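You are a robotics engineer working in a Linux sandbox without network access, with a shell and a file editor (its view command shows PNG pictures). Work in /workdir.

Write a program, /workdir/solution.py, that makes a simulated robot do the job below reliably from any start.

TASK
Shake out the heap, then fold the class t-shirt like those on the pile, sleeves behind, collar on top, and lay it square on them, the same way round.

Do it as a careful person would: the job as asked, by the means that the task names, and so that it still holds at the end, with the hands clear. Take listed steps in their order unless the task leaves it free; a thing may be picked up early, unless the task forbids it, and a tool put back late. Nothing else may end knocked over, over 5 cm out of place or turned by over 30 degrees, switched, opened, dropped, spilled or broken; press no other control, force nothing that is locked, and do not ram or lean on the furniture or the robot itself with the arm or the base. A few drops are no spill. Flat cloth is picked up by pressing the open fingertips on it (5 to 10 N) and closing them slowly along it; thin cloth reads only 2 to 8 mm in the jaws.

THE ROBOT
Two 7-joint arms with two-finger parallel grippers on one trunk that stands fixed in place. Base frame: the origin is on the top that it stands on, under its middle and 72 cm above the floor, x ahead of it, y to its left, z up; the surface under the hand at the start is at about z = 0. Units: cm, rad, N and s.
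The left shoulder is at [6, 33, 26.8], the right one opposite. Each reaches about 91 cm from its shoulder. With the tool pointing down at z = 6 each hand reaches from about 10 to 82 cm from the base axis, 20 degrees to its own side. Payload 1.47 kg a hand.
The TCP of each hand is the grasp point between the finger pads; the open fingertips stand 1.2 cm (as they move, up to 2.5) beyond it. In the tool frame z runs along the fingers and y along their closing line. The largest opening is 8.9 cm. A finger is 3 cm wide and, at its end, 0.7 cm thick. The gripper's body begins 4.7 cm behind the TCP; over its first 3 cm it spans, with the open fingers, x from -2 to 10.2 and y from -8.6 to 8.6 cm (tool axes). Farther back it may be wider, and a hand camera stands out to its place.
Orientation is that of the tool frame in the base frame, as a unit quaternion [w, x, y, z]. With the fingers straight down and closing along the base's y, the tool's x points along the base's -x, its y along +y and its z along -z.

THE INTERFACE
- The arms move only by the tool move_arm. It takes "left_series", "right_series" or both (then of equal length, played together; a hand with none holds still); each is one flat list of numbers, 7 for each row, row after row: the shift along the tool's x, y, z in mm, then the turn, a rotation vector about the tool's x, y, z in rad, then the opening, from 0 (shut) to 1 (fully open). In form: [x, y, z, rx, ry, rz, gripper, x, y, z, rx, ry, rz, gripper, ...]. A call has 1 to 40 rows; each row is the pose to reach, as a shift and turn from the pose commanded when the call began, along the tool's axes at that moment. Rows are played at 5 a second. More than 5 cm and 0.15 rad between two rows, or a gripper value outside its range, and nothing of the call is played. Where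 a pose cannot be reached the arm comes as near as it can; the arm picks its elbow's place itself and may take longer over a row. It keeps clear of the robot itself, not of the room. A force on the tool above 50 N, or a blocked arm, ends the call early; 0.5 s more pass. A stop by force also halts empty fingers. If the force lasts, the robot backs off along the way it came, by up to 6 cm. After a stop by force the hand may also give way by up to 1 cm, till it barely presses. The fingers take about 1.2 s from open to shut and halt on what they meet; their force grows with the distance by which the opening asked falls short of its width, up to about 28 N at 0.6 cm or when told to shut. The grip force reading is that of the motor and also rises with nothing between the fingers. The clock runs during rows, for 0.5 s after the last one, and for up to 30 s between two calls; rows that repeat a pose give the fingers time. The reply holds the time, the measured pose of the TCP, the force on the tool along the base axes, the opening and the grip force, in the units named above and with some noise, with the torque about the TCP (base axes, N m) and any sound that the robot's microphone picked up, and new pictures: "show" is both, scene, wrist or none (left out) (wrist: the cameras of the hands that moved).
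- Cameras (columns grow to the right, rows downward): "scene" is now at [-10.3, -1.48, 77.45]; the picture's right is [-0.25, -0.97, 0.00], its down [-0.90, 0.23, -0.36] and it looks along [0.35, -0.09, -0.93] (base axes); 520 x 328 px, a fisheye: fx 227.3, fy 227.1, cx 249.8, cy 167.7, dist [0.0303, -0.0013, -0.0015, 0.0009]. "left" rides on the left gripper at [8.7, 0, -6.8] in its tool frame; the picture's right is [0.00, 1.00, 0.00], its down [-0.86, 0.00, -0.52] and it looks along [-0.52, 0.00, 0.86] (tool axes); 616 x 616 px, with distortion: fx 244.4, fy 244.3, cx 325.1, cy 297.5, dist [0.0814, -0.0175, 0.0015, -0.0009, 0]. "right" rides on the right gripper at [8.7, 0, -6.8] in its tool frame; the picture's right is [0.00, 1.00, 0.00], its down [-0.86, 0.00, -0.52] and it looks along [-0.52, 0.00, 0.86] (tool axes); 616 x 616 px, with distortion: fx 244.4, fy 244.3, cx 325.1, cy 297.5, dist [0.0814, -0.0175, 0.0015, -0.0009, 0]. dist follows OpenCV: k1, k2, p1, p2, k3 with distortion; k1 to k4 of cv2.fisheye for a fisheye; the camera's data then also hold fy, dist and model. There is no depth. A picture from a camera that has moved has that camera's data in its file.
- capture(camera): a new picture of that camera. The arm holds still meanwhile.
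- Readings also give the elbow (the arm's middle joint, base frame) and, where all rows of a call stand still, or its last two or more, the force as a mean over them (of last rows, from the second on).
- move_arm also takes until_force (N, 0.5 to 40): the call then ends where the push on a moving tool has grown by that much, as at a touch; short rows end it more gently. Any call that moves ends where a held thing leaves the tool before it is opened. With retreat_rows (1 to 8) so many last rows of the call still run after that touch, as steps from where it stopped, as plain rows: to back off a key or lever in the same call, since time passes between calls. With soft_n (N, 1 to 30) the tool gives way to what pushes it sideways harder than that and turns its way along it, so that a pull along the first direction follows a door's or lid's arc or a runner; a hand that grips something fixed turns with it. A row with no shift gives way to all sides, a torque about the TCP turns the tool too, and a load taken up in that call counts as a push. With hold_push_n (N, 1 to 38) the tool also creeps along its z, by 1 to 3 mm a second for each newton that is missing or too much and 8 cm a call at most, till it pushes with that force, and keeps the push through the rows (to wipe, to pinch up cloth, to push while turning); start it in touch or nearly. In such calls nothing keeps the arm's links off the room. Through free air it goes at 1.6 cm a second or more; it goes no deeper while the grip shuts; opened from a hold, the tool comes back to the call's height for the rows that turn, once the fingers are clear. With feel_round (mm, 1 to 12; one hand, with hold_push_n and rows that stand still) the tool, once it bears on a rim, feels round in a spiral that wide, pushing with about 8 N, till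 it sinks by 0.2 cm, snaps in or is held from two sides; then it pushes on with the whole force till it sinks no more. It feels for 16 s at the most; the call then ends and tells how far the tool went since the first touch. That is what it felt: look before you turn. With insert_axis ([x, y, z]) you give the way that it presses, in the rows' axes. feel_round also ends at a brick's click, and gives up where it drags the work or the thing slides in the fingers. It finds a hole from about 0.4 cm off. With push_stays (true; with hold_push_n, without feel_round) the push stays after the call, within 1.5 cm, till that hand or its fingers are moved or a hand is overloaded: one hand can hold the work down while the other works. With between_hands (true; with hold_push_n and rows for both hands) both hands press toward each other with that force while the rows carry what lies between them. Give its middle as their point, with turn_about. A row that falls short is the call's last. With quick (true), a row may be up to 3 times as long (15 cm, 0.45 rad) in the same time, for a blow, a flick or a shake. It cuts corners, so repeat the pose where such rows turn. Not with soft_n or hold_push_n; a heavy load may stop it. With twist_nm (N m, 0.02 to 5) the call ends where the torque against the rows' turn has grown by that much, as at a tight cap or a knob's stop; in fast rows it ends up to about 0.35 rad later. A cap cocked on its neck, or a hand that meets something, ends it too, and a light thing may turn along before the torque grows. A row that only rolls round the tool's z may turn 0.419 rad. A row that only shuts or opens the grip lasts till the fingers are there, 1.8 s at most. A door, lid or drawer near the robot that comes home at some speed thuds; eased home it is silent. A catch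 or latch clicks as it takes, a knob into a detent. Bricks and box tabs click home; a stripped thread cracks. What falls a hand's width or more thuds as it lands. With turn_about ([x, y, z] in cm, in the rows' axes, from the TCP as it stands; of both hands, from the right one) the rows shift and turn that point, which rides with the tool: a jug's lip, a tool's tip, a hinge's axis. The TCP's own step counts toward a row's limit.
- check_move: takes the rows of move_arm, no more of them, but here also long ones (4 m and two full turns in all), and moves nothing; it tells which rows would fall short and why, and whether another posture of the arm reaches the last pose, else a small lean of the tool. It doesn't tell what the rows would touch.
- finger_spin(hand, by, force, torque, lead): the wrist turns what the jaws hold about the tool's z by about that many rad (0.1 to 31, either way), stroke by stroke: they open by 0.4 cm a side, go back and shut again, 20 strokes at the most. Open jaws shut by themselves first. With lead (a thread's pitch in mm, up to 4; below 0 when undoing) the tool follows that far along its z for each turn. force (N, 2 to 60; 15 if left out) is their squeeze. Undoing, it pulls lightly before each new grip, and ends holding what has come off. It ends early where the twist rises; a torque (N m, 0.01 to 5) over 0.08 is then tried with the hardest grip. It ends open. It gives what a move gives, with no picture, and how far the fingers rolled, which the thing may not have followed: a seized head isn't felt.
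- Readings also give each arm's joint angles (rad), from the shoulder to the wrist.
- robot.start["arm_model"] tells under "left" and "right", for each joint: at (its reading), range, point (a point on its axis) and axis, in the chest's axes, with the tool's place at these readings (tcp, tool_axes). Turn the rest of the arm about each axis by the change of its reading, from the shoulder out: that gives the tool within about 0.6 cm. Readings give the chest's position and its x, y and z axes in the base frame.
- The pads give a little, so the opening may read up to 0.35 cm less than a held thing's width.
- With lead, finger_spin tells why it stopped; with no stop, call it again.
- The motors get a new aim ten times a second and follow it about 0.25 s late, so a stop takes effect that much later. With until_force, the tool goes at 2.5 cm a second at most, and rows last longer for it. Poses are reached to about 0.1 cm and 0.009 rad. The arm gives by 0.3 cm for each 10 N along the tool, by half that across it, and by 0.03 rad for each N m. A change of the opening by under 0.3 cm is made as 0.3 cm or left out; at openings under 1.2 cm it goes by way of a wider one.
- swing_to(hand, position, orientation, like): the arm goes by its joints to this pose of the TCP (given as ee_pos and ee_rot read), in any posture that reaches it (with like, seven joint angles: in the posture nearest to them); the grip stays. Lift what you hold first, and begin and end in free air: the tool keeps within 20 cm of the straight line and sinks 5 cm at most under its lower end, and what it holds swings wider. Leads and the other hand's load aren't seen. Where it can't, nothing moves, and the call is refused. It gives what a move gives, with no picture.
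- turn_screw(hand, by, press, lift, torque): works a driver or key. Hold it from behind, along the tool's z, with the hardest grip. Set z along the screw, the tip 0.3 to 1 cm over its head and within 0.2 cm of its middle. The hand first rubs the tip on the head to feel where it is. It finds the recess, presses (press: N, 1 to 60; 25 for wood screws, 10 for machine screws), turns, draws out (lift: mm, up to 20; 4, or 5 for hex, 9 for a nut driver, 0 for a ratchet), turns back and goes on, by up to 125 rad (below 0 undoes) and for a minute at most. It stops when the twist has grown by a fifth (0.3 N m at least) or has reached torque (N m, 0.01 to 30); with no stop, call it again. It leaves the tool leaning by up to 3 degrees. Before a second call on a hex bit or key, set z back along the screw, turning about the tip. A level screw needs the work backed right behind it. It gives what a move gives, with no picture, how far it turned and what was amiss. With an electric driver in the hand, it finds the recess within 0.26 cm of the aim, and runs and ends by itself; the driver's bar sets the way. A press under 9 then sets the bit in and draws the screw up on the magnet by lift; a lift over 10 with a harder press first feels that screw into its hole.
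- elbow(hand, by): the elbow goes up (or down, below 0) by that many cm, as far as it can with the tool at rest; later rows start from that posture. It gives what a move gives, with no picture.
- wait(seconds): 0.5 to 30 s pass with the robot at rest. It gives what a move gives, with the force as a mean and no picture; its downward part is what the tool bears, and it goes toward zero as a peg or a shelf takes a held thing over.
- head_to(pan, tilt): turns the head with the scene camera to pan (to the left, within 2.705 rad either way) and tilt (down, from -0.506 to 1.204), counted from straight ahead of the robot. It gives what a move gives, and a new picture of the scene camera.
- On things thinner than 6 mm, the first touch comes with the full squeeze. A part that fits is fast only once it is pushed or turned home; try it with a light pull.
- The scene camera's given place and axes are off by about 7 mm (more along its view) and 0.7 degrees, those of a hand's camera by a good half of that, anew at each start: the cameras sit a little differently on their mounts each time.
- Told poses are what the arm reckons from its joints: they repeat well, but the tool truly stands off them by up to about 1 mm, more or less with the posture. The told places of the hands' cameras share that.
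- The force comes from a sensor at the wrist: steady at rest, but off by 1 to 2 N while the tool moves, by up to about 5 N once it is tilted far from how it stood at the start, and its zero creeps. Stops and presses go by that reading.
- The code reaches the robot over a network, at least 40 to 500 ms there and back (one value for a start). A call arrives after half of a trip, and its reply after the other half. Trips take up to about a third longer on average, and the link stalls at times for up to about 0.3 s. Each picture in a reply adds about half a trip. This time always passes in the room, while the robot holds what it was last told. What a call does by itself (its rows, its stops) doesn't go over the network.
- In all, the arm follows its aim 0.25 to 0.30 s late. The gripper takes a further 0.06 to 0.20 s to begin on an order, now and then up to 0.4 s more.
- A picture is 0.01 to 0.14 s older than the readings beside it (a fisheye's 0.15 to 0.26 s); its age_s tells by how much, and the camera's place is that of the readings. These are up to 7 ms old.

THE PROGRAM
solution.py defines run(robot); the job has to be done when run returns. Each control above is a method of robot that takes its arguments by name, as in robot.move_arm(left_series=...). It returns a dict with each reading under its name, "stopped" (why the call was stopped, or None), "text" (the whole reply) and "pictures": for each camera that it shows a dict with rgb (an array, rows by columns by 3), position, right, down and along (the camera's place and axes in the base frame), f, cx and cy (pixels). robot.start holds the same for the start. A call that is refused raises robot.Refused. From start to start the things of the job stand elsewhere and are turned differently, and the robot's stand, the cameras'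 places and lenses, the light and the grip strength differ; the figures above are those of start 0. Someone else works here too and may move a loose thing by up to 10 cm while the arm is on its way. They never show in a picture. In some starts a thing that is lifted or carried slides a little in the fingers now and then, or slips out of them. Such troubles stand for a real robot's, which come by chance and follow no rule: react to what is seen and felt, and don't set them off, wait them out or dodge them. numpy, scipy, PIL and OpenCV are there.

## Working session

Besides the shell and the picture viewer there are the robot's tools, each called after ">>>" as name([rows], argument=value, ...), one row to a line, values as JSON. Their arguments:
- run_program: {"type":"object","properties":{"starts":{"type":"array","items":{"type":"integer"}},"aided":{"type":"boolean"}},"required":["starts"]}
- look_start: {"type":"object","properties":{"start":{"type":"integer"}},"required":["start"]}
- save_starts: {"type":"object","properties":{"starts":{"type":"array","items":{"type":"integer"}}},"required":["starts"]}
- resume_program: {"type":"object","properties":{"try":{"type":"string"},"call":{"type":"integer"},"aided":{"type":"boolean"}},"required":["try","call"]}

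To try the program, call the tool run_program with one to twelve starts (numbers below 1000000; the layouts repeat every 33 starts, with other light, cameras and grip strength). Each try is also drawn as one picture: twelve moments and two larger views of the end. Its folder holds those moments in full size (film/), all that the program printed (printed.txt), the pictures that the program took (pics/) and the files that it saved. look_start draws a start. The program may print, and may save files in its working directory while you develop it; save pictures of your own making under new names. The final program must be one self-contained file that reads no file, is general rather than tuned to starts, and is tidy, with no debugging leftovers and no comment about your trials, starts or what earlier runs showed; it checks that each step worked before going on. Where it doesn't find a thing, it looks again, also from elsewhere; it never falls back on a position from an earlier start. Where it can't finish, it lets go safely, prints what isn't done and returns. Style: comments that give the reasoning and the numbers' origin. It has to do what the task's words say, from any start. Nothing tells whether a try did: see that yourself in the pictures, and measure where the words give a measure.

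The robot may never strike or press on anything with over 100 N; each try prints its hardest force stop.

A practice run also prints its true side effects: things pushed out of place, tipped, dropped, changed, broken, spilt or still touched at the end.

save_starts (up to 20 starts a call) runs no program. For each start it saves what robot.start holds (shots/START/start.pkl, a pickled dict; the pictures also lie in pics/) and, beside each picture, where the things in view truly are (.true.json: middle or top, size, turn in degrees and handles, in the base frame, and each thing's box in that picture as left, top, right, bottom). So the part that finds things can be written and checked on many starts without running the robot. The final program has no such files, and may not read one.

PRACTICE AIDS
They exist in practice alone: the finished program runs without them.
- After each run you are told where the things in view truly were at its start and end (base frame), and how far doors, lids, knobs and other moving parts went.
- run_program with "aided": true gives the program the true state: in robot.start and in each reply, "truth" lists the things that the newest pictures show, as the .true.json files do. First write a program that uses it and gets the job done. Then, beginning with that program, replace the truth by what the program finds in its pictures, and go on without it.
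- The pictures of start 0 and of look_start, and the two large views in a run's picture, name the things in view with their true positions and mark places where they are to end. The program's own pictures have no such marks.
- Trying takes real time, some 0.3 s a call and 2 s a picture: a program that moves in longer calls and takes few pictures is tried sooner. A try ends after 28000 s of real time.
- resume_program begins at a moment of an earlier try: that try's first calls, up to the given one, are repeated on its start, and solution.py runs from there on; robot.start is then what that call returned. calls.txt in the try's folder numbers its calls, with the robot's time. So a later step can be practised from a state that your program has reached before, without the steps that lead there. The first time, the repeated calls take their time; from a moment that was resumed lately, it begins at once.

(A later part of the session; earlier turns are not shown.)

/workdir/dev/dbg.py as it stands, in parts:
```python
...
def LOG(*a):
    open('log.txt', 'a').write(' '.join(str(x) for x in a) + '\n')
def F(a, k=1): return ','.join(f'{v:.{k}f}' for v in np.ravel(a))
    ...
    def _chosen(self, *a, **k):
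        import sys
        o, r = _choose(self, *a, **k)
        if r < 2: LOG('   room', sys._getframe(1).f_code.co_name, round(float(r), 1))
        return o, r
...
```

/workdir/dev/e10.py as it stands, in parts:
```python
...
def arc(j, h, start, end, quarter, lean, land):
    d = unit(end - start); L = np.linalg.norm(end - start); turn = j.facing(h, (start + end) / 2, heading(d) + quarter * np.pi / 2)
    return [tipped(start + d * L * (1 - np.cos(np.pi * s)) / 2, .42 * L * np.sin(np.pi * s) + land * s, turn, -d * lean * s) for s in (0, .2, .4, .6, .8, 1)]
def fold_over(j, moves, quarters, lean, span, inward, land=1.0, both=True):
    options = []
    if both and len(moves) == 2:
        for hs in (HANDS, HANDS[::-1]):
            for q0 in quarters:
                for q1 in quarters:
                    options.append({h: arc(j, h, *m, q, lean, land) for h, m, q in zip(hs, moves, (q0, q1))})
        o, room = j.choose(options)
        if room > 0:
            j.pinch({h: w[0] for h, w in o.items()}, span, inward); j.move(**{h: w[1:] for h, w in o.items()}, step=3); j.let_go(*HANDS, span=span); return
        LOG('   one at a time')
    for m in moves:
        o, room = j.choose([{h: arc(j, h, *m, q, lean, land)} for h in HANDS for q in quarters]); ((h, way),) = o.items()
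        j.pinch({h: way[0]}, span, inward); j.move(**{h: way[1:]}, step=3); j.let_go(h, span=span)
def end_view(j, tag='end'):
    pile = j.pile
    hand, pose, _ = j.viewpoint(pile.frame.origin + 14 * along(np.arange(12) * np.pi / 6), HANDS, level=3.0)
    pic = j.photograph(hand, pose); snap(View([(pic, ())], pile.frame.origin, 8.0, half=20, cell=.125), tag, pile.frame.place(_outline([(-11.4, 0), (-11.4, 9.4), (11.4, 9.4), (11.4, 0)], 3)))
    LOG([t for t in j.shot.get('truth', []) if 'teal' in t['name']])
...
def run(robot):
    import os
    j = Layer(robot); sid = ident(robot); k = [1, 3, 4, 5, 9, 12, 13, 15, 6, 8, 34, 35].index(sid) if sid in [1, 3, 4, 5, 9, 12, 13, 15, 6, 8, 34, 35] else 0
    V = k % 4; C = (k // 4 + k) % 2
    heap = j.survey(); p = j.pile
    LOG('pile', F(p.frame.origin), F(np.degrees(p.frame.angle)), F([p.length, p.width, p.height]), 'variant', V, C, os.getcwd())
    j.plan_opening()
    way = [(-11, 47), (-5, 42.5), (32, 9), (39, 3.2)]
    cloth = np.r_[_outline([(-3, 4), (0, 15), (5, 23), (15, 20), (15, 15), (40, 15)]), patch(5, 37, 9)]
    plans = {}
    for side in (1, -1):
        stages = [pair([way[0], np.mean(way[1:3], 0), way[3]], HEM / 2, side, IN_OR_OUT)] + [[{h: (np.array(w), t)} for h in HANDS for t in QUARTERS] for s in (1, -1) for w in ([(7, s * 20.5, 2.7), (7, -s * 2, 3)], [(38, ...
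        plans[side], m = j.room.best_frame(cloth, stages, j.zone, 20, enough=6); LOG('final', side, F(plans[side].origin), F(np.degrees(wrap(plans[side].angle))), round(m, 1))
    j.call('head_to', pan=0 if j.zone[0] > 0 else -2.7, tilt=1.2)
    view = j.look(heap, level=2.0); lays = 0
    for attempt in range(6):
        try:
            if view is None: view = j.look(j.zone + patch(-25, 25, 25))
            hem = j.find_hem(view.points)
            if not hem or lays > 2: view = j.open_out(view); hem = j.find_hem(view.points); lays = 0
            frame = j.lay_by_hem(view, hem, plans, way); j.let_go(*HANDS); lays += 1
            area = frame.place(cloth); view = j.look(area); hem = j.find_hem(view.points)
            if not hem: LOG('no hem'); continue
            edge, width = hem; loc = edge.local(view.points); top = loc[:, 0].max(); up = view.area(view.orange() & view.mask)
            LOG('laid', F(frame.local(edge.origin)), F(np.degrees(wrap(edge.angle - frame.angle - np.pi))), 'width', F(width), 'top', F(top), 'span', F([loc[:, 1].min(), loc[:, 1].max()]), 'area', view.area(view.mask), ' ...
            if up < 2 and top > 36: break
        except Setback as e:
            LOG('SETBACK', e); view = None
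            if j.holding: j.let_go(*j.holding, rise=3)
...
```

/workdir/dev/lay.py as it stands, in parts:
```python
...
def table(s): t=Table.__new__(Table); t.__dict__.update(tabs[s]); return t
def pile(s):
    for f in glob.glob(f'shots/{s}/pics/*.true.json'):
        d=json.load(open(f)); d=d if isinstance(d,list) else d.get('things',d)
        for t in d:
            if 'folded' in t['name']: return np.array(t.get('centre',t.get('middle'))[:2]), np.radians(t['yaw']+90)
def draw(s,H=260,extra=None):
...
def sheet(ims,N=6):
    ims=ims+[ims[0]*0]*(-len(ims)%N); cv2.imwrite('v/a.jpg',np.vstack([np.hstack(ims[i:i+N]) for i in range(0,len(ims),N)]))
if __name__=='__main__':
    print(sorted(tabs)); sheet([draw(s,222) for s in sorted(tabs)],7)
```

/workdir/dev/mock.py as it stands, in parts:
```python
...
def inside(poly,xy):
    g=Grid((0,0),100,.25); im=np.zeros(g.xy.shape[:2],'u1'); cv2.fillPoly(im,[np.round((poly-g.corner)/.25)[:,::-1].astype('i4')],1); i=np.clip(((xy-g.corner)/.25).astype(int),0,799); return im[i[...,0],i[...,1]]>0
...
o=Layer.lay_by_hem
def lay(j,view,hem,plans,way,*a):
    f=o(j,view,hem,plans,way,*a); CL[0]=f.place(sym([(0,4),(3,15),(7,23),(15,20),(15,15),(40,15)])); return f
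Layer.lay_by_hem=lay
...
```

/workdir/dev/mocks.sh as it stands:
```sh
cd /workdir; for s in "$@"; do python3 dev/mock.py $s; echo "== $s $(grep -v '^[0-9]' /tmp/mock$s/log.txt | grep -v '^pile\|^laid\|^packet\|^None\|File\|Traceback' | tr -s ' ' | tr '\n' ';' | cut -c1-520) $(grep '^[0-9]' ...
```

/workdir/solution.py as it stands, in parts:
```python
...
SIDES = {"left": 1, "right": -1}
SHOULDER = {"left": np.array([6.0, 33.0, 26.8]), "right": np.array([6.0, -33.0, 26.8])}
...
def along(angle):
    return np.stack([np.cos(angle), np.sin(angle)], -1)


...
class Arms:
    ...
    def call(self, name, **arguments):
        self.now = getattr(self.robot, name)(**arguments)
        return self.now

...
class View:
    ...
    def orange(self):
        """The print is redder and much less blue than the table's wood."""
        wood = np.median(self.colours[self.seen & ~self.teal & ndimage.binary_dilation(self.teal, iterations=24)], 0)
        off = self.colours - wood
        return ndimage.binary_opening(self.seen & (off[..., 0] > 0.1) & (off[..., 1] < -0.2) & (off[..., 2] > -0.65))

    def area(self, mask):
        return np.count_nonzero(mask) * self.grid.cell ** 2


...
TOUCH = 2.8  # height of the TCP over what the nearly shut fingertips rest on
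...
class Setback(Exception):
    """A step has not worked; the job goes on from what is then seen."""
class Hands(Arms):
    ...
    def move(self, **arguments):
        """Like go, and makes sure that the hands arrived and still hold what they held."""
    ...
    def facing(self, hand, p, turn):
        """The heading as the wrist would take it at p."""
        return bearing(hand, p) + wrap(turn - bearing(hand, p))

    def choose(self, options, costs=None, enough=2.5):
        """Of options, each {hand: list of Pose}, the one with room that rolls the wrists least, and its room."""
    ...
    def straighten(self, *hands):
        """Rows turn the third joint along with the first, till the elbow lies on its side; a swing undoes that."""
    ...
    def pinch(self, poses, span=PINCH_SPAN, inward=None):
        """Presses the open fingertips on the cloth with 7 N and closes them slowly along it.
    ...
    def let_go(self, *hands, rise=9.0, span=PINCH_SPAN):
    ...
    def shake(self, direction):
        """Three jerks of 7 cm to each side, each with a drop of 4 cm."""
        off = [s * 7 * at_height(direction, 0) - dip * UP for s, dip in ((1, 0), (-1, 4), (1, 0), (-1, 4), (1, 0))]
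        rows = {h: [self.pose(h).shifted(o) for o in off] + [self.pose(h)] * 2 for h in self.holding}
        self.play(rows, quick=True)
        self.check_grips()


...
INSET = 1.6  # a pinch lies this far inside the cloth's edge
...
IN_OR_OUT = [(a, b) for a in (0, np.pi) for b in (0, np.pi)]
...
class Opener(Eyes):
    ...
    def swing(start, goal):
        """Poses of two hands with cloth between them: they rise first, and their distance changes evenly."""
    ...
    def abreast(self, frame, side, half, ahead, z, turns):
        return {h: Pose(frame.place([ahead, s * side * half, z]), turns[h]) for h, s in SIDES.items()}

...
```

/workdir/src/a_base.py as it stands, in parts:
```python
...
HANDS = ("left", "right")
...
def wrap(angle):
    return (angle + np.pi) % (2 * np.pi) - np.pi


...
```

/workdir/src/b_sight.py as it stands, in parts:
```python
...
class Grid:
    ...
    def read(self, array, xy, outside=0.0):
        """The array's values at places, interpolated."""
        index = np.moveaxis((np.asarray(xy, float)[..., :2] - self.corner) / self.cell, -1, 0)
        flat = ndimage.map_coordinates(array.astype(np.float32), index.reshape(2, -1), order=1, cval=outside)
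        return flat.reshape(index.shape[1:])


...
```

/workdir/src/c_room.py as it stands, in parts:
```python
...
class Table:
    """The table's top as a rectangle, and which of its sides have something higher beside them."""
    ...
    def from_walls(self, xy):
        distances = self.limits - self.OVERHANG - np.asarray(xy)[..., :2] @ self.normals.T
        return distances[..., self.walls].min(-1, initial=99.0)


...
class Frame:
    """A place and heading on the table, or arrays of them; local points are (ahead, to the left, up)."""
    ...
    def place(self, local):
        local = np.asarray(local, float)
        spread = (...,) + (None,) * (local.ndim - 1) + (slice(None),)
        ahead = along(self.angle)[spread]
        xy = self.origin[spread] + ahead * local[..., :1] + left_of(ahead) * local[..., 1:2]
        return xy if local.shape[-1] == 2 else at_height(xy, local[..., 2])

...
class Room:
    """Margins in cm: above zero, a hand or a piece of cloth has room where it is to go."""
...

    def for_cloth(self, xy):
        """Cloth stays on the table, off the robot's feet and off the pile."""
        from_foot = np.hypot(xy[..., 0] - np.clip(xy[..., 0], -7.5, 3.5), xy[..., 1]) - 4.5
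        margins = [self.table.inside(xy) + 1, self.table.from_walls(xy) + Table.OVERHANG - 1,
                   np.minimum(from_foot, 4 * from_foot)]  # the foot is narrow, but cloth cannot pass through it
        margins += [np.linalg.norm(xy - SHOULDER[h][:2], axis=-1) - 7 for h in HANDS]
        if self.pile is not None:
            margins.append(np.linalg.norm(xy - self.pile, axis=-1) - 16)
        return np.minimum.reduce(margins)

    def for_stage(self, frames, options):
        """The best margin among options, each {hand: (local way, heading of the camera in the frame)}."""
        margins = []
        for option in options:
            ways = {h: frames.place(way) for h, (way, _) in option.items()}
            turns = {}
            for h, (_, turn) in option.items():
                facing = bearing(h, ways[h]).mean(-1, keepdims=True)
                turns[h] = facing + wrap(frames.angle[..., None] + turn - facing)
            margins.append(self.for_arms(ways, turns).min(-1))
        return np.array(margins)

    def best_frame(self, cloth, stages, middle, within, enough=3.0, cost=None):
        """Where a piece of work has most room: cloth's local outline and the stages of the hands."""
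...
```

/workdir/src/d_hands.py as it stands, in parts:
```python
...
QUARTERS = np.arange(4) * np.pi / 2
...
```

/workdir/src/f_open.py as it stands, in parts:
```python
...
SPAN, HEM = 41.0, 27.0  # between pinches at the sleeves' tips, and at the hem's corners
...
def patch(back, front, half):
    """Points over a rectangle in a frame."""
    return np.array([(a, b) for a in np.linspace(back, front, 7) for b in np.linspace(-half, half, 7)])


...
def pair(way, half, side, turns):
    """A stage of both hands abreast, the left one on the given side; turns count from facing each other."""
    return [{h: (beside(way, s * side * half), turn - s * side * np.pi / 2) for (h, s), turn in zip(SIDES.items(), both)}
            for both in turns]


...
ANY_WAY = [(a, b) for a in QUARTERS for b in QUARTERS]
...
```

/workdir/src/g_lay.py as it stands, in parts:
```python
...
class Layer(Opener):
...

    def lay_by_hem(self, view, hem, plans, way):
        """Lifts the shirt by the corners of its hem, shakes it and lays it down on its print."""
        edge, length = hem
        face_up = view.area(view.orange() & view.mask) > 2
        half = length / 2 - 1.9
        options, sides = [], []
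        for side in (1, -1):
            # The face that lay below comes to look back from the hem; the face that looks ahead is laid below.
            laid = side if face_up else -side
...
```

View /workdir/v/a.jpg

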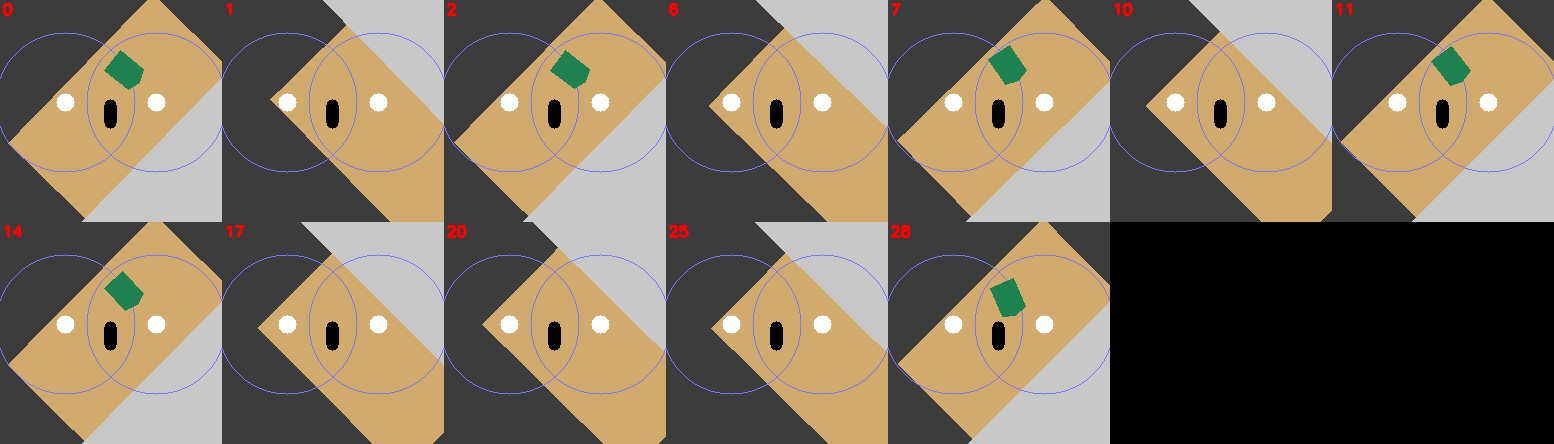

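```bash
cd /workdir && cat > dev/pl2.py <<'E'
exec(open('dev/lay.py').read().split("if __name__")[0])
def _outline(pts, step=5):
    pts = np.array(pts, float); pts = np.r_[pts, pts[::-1] * [1, -1]]
    return np.concatenate([np.linspace(a, b, max(1, int(np.linalg.norm(b - a) / step)), endpoint=False) for a, b in zip(pts, np.roll(pts, -1, 0))])
out=_outline([(2, 4), (4, 14), (8, 21), (15, 19), (15, 15), (39, 15)]); cloth=np.r_[out, patch(5, 37, 9)]
ims=[]
for s in sorted(tabs):
    room=Room(table(s)); p=pile(s); A=p is not None; room.pile=p[0] if A else np.array([-22,-10.]); zone=np.array([-33,6.]) if A else np.array([27,-3.]); ex=[]; txt=''
    for name,way in (('on',[(-2,44),(18,24),(38.5,3.2)]),('edge',[(-3,34),(18,21),(38.5,3.2)])):
        for side in (1,-1):
            if name=='edge' and (A or side==1): continue
            stages=[pair(way,HEM/2,side,ANY_WAY)]+[[{h:(np.array(w),t)} for h in HANDS for t in QUARTERS] for q in (1,-1) for w in ([(9,q*20.5,2.7),(9,0,3)],[(38,q*14,2.7),(38,q*6,3)])]
            cost=(lambda f:np.maximum(0,room.table.inside(f.place([(-3,10),(-3,-10)])).max(-1)+1)) if name=='edge' else None
            f,m=room.best_frame(cloth,stages,zone,20,enough=6,cost=cost); f1=Frame(f.origin[None],f.angle[None])
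            txt+=f" | {name}{side:+d} {m:.1f} @{f.origin[0]:.0f},{f.origin[1]:.0f},{np.degrees(wrap(f.angle)):.0f} c{room.for_cloth(f.place(cloth)).min():.0f} "+','.join(f'{room.for_stage(f1,o).max():.0f}' for o in stages)
            ex.append((f.place(out),{'on1':(0,0,255),'on-1':(255,0,0),'edge-1':(0,120,0)}[name+str(side)]))
    print(s,txt); ims.append(draw(s,260,ex))
sheet(ims)
E
python3 dev/pl2.py
```

```text
0  | on+1 -5.8 @-48,6,18 c-3 -6,-5,-2,5,-2 | on-1 -0.6 @-9,-0,162 c0 -0,2,-0,3,-1
1  | on+1 1.9 @13,9,-42 c1 2,6,5,3,4 | on-1 -0.4 @40,5,-132 c4 -0,0,-0,9,-0 | edge-1 1.0 @42,9,-129 c3 1,2,3,9,2
2  | on+1 -5.5 @-18,-3,111 c-2 -5,3,-6,4,-5 | on-1 -0.9 @-8,-0,162 c-2 -1,1,-1,2,-0
6  | on+1 0.3 @13,12,-36 c-1 1,8,4,2,1 | on-1 -0.4 @33,-10,123 c-1 -0,4,0,13,-0 | edge-1 -0.3 @40,12,-129 c1 0,-0,3,6,-0
7  | on+1 -5.5 @-18,-3,111 c-2 -5,3,-6,4,-5 | on-1 -0.9 @-8,-0,162 c-2 -0,1,-0,2,-0
10  | on+1 0.0 @12,-7,45 c-1 3,2,6,1,7 | on-1 -0.4 @35,-8,126 c0 -0,6,-0,10,-0 | edge-1 -1.1 @44,18,-150 c-2 -1,-1,3,3,-1
11  | on+1 -5.5 @-18,-3,111 c-2 -5,4,-6,4,-5 | on-1 -0.9 @-8,-0,162 c-2 -0,1,-0,2,-0
14  | on+1 -5.8 @-48,6,18 c-3 -6,-5,-2,5,-2 | on-1 -0.6 @-9,-0,162 c0 -0,2,-0,3,-1
17  | on+1 -0.0 @12,-7,45 c-1 3,2,6,1,7 | on-1 -0.4 @35,-8,126 c0 -0,6,-0,10,-0 | edge-1 -1.1 @44,18,-150 c-2 -1,-1,3,3,-1
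20  | on+1 1.1 @13,-11,39 c0 3,2,11,2,5 | on-1 -0.4 @35,-8,126 c1 -0,6,-0,12,-0 | edge-1 -0.9 @46,15,-153 c-1 -1,1,5,5,-0
25  | on+1 -0.3 @11,11,-36 c-1 -0,6,3,2,0 | on-1 -0.7 @33,11,-123 c-0 -1,3,0,4,0 | edge-1 0.7 @38,13,-126 c2 1,1,2,4,1
28  | on+1 -5.5 @-18,-3,111 c-2 -5,4,-6,4,-5 | on-1 -0.9 @-8,-0,162 c-2 -0,1,-0,2,-0
```

View /workdir/v/a.jpg

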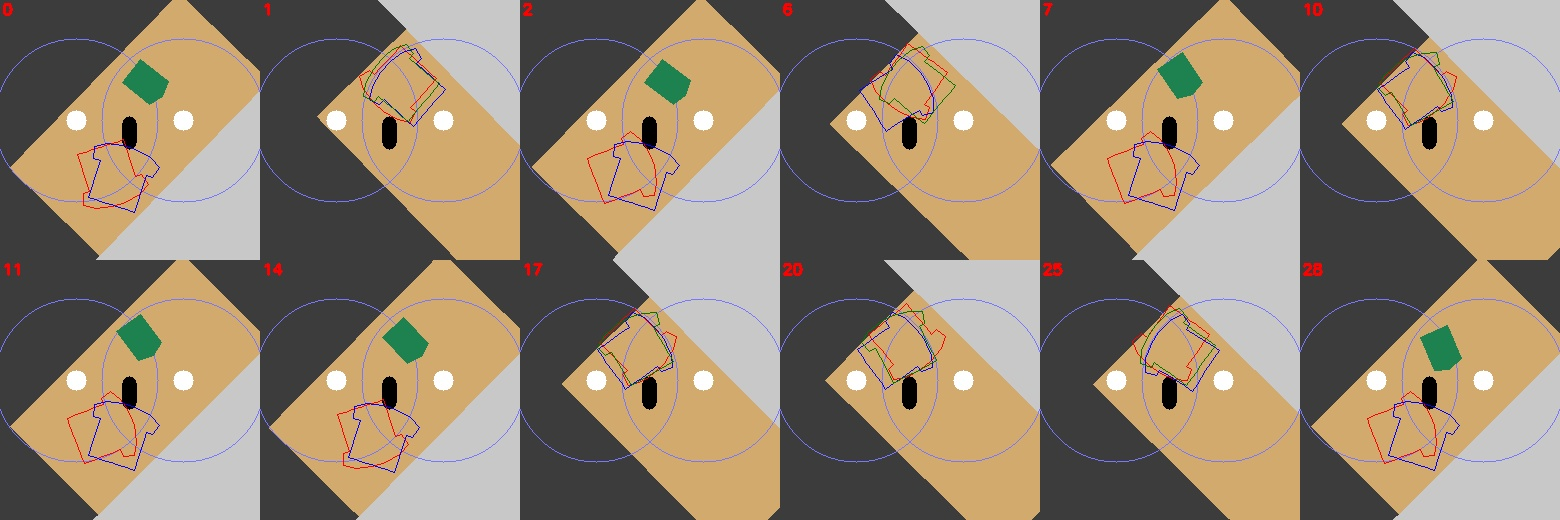

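```bash
cd /workdir && python3 - <<'E'
def sub(path, old, new, n=1):
    s=open(path).read(); assert old in s,(path,old[:60]); open(path,'w').write(s.replace(old,new,n))
s=open('src/c_room.py').read()
a=s.index('    def for_cloth'); b=s.index('    def for_stage')
s=s[:a]+'''    def for_hanging(self, xy):
        """Cloth keeps off the walls, the robot's feet and the pile."""
        from_foot = np.hypot(xy[..., 0] - np.clip(xy[..., 0], -7.5, 3.5), xy[..., 1]) - 4.5
        margins = [self.table.from_walls(xy) + Table.OVERHANG - 1,
                   np.minimum(from_foot, 4 * from_foot)]  # the foot is narrow, but cloth cannot pass through it
        margins += [np.linalg.norm(xy - SHOULDER[h][:2], axis=-1) - 7 for h in HANDS]
        if self.pile is not None:
            margins.append(np.linalg.norm(xy - self.pile, axis=-1) - 16)
        return np.minimum.reduce(margins)

    def for_cloth(self, xy):
        """Lying cloth must also be on the table."""
        return np.minimum(self.for_hanging(xy), self.table.inside(xy) + 1)

'''+s[b:]
open('src/c_room.py','w').write(s)
s=open('src/g_lay.py').read()
a=s.index('    def lay_by_hem')
s=s[:a]+'''    def lay_by_hem(self, view, hem, plans, face_up):
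        """Lifts the shirt by the corners of its hem, shakes it and lays it down on its print."""
        edge, length = hem
        half = length / 2 - 1.9
        options, sides = [], []
        for side in (1, -1):
            # The face that lay below comes to look back from the hem; the face that looks ahead is laid below.
            laid = side if face_up else -side
            frame, way = plans[laid]
            for quarters in IN_OR_OUT:
                for rolls in [(0, 0)] + [(a, b) for a in (-1, 0, 1) for b in (-1, 0, 1) if a or b][:0]:
                    turns, ends = {}, {}
                    for (h, s), turn in zip(SIDES.items(), quarters):
                        turns[h] = self.facing(h, edge.place([INSET, s * side * half]), edge.angle + turn - s * side * np.pi / 2)
                        ends[h] = turns[h] + wrap(frame.angle - edge.angle + np.pi * (side != laid))
                    start = self.abreast(edge, side, half, INSET, TOUCH, turns)
                    ways = self.swing(start, self.abreast(frame, laid, half, *way[0], ends))
                    for ahead, z in way[1:]:
                        for h, pose in self.abreast(frame, laid, half, ahead, z, ends).items():
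                            ways[h].append(pose)
                    options.append({h: [start[h]] + ways[h] for h in HANDS})
                    sides.append(laid)
        ways, room = self.choose(options)
        if room < -3.5:
            raise Setback("there is no room to lift the shirt by its hem")
        frame, way = plans[sides[[option is ways for option in options].index(True)]]
        self.pinch({h: ways[h][0] for h in HANDS}, inward=edge.place([15, 0]))
        self.move(**{h: ways[h][1:1 - len(way)] for h in HANDS})
        self.straighten(*HANDS)
        self.shake(along(frame.angle))
        self.move(**{h: ways[h][1 - len(way):] for h in HANDS})
        return frame
'''
open('src/g_lay.py','w').write(s)
s=open('dev/e10.py').read()
a=s.index("    way = [(-11"); b=s.index("    j.call('head_to', pan=0 if")
s=s[:a]+'''    cloth = np.r_[_outline([(2, 4), (4, 14), (8, 21), (15, 19), (15, 15), (39, 15)]), patch(5, 37, 9)]
    plans = {}
    for side, way in ((1, [(6, 47), (-2, 46), (1, 42), (19, 24), (39, 3.2)]), (-1, [(18, 47), (6, 44), (-4, 33), (-4, 29), (8, 22), (39, 3.2)])):
        stages = [pair(way, HEM / 2, side, IN_OR_OUT)] + [[{h: (np.array(w), t)} for h in HANDS for t in QUARTERS] for s in (1, -1) for w in ([(9, s * 19.5, 2.7), (9, 0, 3)], [(38, s * 14, 2.7), (38, s * 6, 3)])]
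        def cost(f):
            line = f.place([(-3, b) for b in np.linspace(-16, 16, 7)])
            return np.maximum(0, 1 - j.room.for_hanging(line).min(-1)) + (side < 0) * np.maximum(0, j.room.table.inside(line[..., 1:-1, :]).max(-1) + .5)
        f, m = j.room.best_frame(cloth, stages, j.zone, 20, enough=4, cost=cost); plans[side] = f, way; LOG('final', side, F(f.origin), F(np.degrees(wrap(f.angle))), round(m, 1), F(cost(f)))
'''+s[b:]
s=s.replace("frame = j.lay_by_hem(view, hem, plans, way);","frame = j.lay_by_hem(view, hem, plans, view.area(view.orange() & view.mask) > 8);")
open('dev/e10.py','w').write(s)
sub('dev/mock.py','def lay(j,view,hem,plans,way,*a):\n    f=o(j,view,hem,plans,way,*a)','def lay(j,view,*a):\n    f=o(j,view,*a)')
E
cat src/*.py dev/dbg.py dev/e10.py > solution.py && time bash dev/mocks.sh 1 6 10 20
```

```text
== 1 final 1 14.3,-16.7 39.3 0.3 0.0;final -1 42.1,8.2 -132.1 1.4 0.0; room draw_out 1.7; room spread 0.5; room lay_by_hem 0.9;FLAT; room fold_over 0.9; room fold_over -2.3; one at a time; room fold_over -2.3;strip 45.9,40.0; room fold_over 0.0;PACKET 45.2,39.1; room carry -2.6;[]; 100 [10 t=224.0] follow<travel L 29.5,37
== 6 final 1 15.7,-15.5 45.0 -0.2 0.0;final -1 41.3,11.7 -129.3 -0.4 0.0; room spread -0.4; room lay_by_hem -0.0;FLAT; room fold_over -0.8; one at a time; room fold_over -0.8; room fold_over -4.3; one at a time; room fold_over -4.3; room fold_over 0.5;strip 45.7,40.1; room fold_over 1.0;PACKET 45.0,39.2; room carry -4.2;[]; 105 [9 t=228.3] follow<travel L 29.5,37.
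== 10 final 1 17.2,-11.7 57.1 -2.7 0.0;final -1 42.1,19.6 -152.9 -1.6 0.0; room spread -1.9; room lay_by_hem -0.6;FLAT; room fold_over -6.6; one at a time; room fold_over -6.6; room fold_over -1.3; one at a time; room fold_over -1.3;strip 45.4,40.1; room fold_over 1.0;PACKET 44.8,39.1;[]; 103 [10 t=225.2] follow<travel L 29.5,37
== 20 final 1 13.1,16.7 -39.3 -0.6 0.0;final -1 48.6,12.1 -155.7 -1.0 0.0; room spread -1.2; room lay_by_hem -1.0;FLAT; room fold_over -1.9; one at a time; room fold_over -1.9;strip 45.5,40.2; room fold_over 1.0;PACKET 44.8,39.2; room carry -1.2;[]; 100 [9 t=216.0] follow<travel L 29.5,37.
real	0m40.835s
user	0m40.025s
sys	0m1.628s
```

```bash
cd /workdir && python3 - <<'E'
s=open('dev/e10.py').read()
a=s.index("def fold_over"); b=s.index("def end_view")
s=s[:a]+'''def fold_over(j, moves, quarters, lean, span, inward, land=1.0, both=True):
    kinds = [(q, l, 1.6 * (q not in quarters) + 1.2 * (l != lean)) for q in (0, 1, 2, -1) for l in {lean, 0}]
    if both and len(moves) == 2:
        options, costs = [], []
        for hs in (HANDS, HANDS[::-1]):
            for k0 in kinds:
                for k1 in kinds:
                    options.append({h: arc(j, h, *m, k[0], k[1], land) for h, m, k in zip(hs, moves, (k0, k1))}); costs.append(k0[2] + k1[2])
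        o, room = j.choose(options, costs, enough=1.0)
        if room > -.5:
            LOG('   two hands, cost', costs[[x is o for x in options].index(True)])
            j.pinch({h: w[0] for h, w in o.items()}, span, inward); j.move(**{h: w[1:] for h, w in o.items()}, step=3); j.let_go(*HANDS, span=span); return
    for m in moves:
        options = [{h: arc(j, h, *m, k[0], k[1], land)} for h in HANDS for k in kinds]; costs = [k[2] for h in HANDS for k in kinds]
        o, room = j.choose(options, costs, enough=1.0); ((h, way),) = o.items(); LOG('   one hand, cost', costs[[x is o for x in options].index(True)])
        j.pinch({h: way[0]}, span, inward); j.move(**{h: way[1:]}, step=3); j.let_go(h, span=span)
'''+s[b:]
open('dev/e10.py','w').write(s)
E
sed -i "s/if r < 2: LOG/if r < .9: LOG/" dev/dbg.py; cat src/*.py dev/dbg.py dev/e10.py > solution.py && time bash dev/mocks.sh 1 6
```

```text
== 1 final 1 14.3,-16.7 39.3 0.3 0.0;final -1 42.1,8.2 -132.1 1.4 0.0; room spread 0.5; room lay_by_hem 0.9;FLAT; two hands, cost 0.0; room fold_over -2.3; room fold_over 0.7; one hand, cost 1.6; one hand, cost 0.0;strip 45.9,40.0; room fold_over 0.0; two hands, cost 0.0;PACKET 45.2,39.1; room carry -2.6;[]; 102 [10 t=229.6] follow<travel L 29.5,37
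== 6 final 1 15.7,-15.5 45.0 -0.2 0.0;final -1 41.3,11.7 -129.3 -0.4 0.0; room spread -0.4; room lay_by_hem -0.0;FLAT; two hands, cost 1.6; room fold_over -4.3; room fold_over -1.3; one hand, cost 1.6; room fold_over 0.5; one hand, cost 0.0;strip 45.7,40.1; two hands, cost 0.0;PACKET 45.0,39.2; room carry -4.2;[]; 105 [9 t=231.2] follow<travel L 29.5,37.
real	0m19.885s
user	0m19.537s
sys	0m0.802s
```

>>> run_program(starts=[1,3,4,5,9,12,13,15,6,8,34,35], aided=true)

```text
start 1: the program ran to its end; ended at 288 s after 124 calls; force stops 1, the hardest at 50 N; side effects: class tee is still touched; picture: runs/010_start1/film.png
truly, at the start (base frame, cm): teal class t-shirt middle [20.2, 1.6, 3.2], its own corners (two of the hem, then the upper outer ends) [[14.1, 6.7, 0.1], [20.0, 2.3, 0.1], [17.2, -9.0, 0.1], [21.4, 11.0, 0.1]], the middle of its top edge [24.9, -5.7, 0.5], 21% lying open
truly, at the end (base frame, cm): teal class t-shirt middle [34.6, -1.0, 1.0], its own corners (two of the hem, then the upper outer ends) [[36.6, -22.8, 1.2], [18.0, -13.8, 0.2], [26.4, 13.6, 1.3], [37.1, -2.9, 2.1]], the middle of its top edge [35.2, 8.3, 2.4], 55% lying open

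start 3: the program ran to its end; ended at 375 s after 159 calls; force stops 0; side effects: none; picture: runs/010_start3/film.png
truly, at the start (base frame, cm): teal class t-shirt middle [29.6, 9.5, 3.2], its own corners (two of the hem, then the upper outer ends) [[23.9, 15.0, 0.1], [29.4, 10.2, 0.1], [25.7, -0.9, 0.1], [31.5, 18.7, 0.1]], the middle of its top edge [33.6, 1.8, 0.5], 21% lying open
truly, at the end (base frame, cm): teal class t-shirt middle [-22.1, -10.4, 8.6], its own corners (two of the hem, then the upper outer ends) [[-25.1, -19.5, 6.4], [-26.1, -5.6, 8.7], [-16.9, -20.1, 6.6], [-19.9, -12.7, 6.4]], the middle of its top edge [-15.1, -8.4, 7.7], 20% lying open; folded class t-shirt middle [-20.0, -16.3, 5.2], turned -160.0 degrees; folded class t-shirt middle [-19.9, -16.0, 3.1], turned -159.0 degrees; folded class t-shirt middle [-20.0, -16.4, 1.0], turned -161.0 degrees

start 4: the program ran to its end; ended at 534 s after 229 calls; force stops 0; side effects: none; picture: runs/010_start4/film.png
truly, at the start (base frame, cm): teal class t-shirt middle [24.2, 5.4, 3.2], its own corners (two of the hem, then the upper outer ends) [[16.6, 7.9, 0.1], [23.7, 5.9, 0.1], [25.1, -5.6, 0.1], [21.9, 14.5, 0.1]], the middle of its top edge [31.1, 0.2, 0.5], 20% lying open
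truly, at the end (base frame, cm): teal class t-shirt middle [-16.6, -15.2, 7.7], its own corners (two of the hem, then the upper outer ends) [[-11.0, -10.8, 6.6], [-16.1, -23.6, 7.3], [-12.3, -28.5, 2.0], [-14.7, -14.9, 7.9]], the middle of its top edge [-7.0, -19.5, 5.8], 29% lying open; folded class t-shirt middle [-18.4, -13.7, 5.2], turned -115.0 degrees; folded class t-shirt middle [-18.4, -13.9, 3.1], turned -115.0 degrees; folded class t-shirt middle [-18.1, -14.3, 1.0], turned -116.0 degrees

start 5: the program ran to its end; ended at 357 s after 160 calls; force stops 0; side effects: none; picture: runs/010_start5/film.png
truly, at the start (base frame, cm): teal class t-shirt middle [26.0, 4.0, 3.2], its own corners (two of the hem, then the upper outer ends) [[21.2, 10.3, 0.1], [26.0, 4.8, 0.1], [20.6, -5.6, 0.1], [29.3, 12.9, 0.1]], the middle of its top edge [28.9, -4.2, 0.5], 21% lying open
truly, at the end (base frame, cm): teal class t-shirt middle [-23.6, -8.5, 8.7], its own corners (two of the hem, then the upper outer ends) [[-16.5, -17.7, 7.1], [-26.2, -9.3, 6.9], [-24.2, -4.1, 6.9], [-19.9, -11.5, 8.2]], the middle of its top edge [-15.4, -9.7, 6.4], 16% lying open; folded class t-shirt middle [-19.7, -14.2, 5.2], turned -164.0 degrees; folded class t-shirt middle [-19.6, -13.9, 3.1], turned -163.0 degrees; folded class t-shirt middle [-19.8, -14.3, 1.0], turned -165.0 degrees

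start 9: the program ran to its end; ended at 85 s after 38 calls; force stops 0; side effects: none; picture: runs/010_start9/film.png
truly, at the start (base frame, cm): teal class t-shirt middle [16.9, 7.4, 3.2], its own corners (two of the hem, then the upper outer ends) [[10.5, 12.1, 0.1], [16.6, 8.1, 0.1], [14.4, -3.4, 0.1], [17.5, 16.8, 0.1]], the middle of its top edge [21.9, 0.3, 0.5], 21% lying open
truly, at the end (base frame, cm): teal class t-shirt middle [16.4, 10.6, 2.2], its own corners (two of the hem, then the upper outer ends) [[9.8, 11.8, 0.2], [16.1, 8.4, 0.1], [15.6, -3.3, 0.1], [13.9, 19.0, 0.1]], the middle of its top edge [20.8, 5.3, 0.4], 25% lying open

start 12: the program ran to its end; ended at 241 s after 107 calls; force stops 0; side effects: class tee is still touched; picture: runs/010_start12/film.png
truly, at the start (base frame, cm): teal class t-shirt middle [17.4, 10.4, 3.2], its own corners (two of the hem, then the upper outer ends) [[11.7, 15.9, 0.1], [17.2, 11.1, 0.1], [13.4, 0.1, 0.1], [19.4, 19.6, 0.1]], the middle of its top edge [21.3, 2.6, 0.5], 21% lying open
truly, at the end (base frame, cm): teal class t-shirt middle [30.0, -3.8, 0.6], its own corners (two of the hem, then the upper outer ends) [[26.1, -29.0, 0.2], [5.4, -9.0, 0.2], [24.4, 20.2, 0.1], [54.8, -9.0, 0.8]], the middle of its top edge [34.6, 1.5, 0.2], 80% lying open; folded class t-shirt middle [-19.3, -10.6, 5.2], turned -105.0 degrees; folded class t-shirt middle [-19.6, -10.9, 3.1], turned -104.0 degrees; folded class t-shirt middle [-19.3, -11.4, 1.0], turned -106.0 degrees

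start 13: the program ran to its end; ended at 343 s after 136 calls; force stops 0; side effects: class tee is still touched; picture: runs/010_start13/film.png
truly, at the start (base frame, cm): teal class t-shirt middle [29.5, 9.0, 3.2], its own corners (two of the hem, then the upper outer ends) [[26.2, 16.2, 0.1], [29.6, 9.7, 0.1], [22.1, 0.8, 0.1], [34.7, 16.9, 0.1]], the middle of its top edge [30.5, 0.3, 0.5], 21% lying open
truly, at the end (base frame, cm): teal class t-shirt middle [34.9, 0.7, 2.2], its own corners (two of the hem, then the upper outer ends) [[39.9, -8.3, 3.7], [32.7, 8.5, 4.7], [38.0, 7.6, 2.0], [37.4, 1.1, 1.1]], the middle of its top edge [47.1, 2.3, 0.2], 26% lying open

start 15: the program ran to its end; ended at 312 s after 145 calls; force stops 0; side effects: none; picture: runs/010_start15/film.png
truly, at the start (base frame, cm): teal class t-shirt middle [17.3, 8.0, 3.2], its own corners (two of the hem, then the upper outer ends) [[9.8, 10.4, 0.1], [16.8, 8.5, 0.1], [18.3, -3.0, 0.1], [15.0, 17.1, 0.1]], the middle of its top edge [24.3, 2.8, 0.5], 21% lying open
truly, at the end (base frame, cm): teal class t-shirt middle [28.6, -4.6, 0.9], its own corners (two of the hem, then the upper outer ends) [[24.3, -24.3, 2.8], [8.8, -10.3, 0.3], [31.0, 9.3, 2.5], [40.5, 1.4, 1.9]], the middle of its top edge [41.3, 10.2, 0.2], 55% lying open; folded class t-shirt middle [-16.3, -10.3, 5.2], turned -141.0 degrees; folded class t-shirt middle [-16.6, -10.7, 3.1], turned -140.0 degrees; folded class t-shirt middle [-16.7, -11.3, 1.0], turned -142.0 degrees

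start 6: the program ran to its end; ended at 278 s after 124 calls; force stops 0; side effects: none; picture: runs/010_start6/film.png
truly, at the start (base frame, cm): teal class t-shirt middle [19.7, 10.1, 3.2], its own corners (two of the hem, then the upper outer ends) [[13.1, 14.5, 0.1], [19.4, 10.8, 0.1], [17.6, -0.8, 0.1], [20.0, 19.6, 0.1]], the middle of its top edge [25.0, 3.2, 0.5], 20% lying open
truly, at the end (base frame, cm): teal class t-shirt middle [26.3, -4.6, 1.1], its own corners (two of the hem, then the upper outer ends) [[22.0, -27.2, 0.8], [9.8, -18.0, 1.7], [33.0, 6.8, 1.6], [36.8, 2.7, 3.6]], the middle of its top edge [29.2, 0.8, 0.2], 47% lying open

start 8: the program ran to its end; ended at 401 s after 163 calls; force stops 0; side effects: none; picture: runs/010_start8/film.png
truly, at the start (base frame, cm): teal class t-shirt middle [18.1, 14.7, 3.2], its own corners (two of the hem, then the upper outer ends) [[12.9, 20.7, 0.1], [18.0, 15.4, 0.1], [13.4, 4.7, 0.1], [20.8, 23.8, 0.1]], the middle of its top edge [21.5, 6.7, 0.5], 21% lying open
truly, at the end (base frame, cm): teal class t-shirt middle [24.0, -4.9, 0.9], its own corners (two of the hem, then the upper outer ends) [[11.5, 15.2, 0.2], [14.7, -8.2, 0.6], [49.6, -6.5, 1.7], [3.8, -14.8, 1.0]], the middle of its top edge [29.2, -20.6, 0.2], 61% lying open
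solution.py:254: RuntimeWarning: Mean of empty slice.
  return tip, unit(tip - points[np.linalg.norm(points - tip, axis=1) < 4].mean(0))
  ret = um.true_divide(

start 34: the program ran to its end; ended at 272 s after 106 calls; force stops 0; side effects: none; picture: runs/010_start34/film.png
truly, at the start (base frame, cm): teal class t-shirt middle [20.2, 1.6, 3.2], its own corners (two of the hem, then the upper outer ends) [[14.1, 6.7, 0.1], [20.0, 2.3, 0.1], [17.2, -9.0, 0.1], [21.4, 11.0, 0.1]], the middle of its top edge [24.9, -5.7, 0.5], 21% lying open
truly, at the end (base frame, cm): teal class t-shirt middle [30.0, -7.2, 1.0], its own corners (two of the hem, then the upper outer ends) [[24.0, -28.8, 1.3], [8.2, -14.2, 1.6], [38.1, 4.1, 1.3], [39.8, -1.1, 1.3]], the middle of its top edge [43.5, 6.4, 0.2], 45% lying open

start 35: the program ran to its end; ended at 131 s after 61 calls; force stops 0; side effects: none; picture: runs/010_start35/film.png
truly, at the start (base frame, cm): teal class t-shirt middle [39.4, -45.1, 3.2], its own corners (two of the hem, then the upper outer ends) [[43.9, -38.6, 0.1], [40.1, -44.8, 0.1], [28.5, -42.9, 0.1], [48.8, -45.5, 0.1]], the middle of its top edge [32.4, -50.3, 0.5], 21% lying open; folded class t-shirt middle [29.7, -10.8, 5.2], turned 143.0 degrees; folded class t-shirt middle [29.9, -11.3, 3.1], turned 143.0 degrees; folded class t-shirt middle [29.3, -11.4, 1.0], turned 142.0 degrees
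truly, at the end (base frame, cm): teal class t-shirt middle [-17.9, -10.7, 1.6], its own corners (two of the hem, then the upper outer ends) [[-14.7, -16.0, 1.0], [-24.7, -5.9, 0.1], [-32.4, -17.6, 0.1], [-0.2, -16.4, 0.7]], the middle of its top edge [-20.9, -9.4, 3.1], 33% lying open; folded class t-shirt middle [29.7, -10.8, 5.2], turned 143.0 degrees
```

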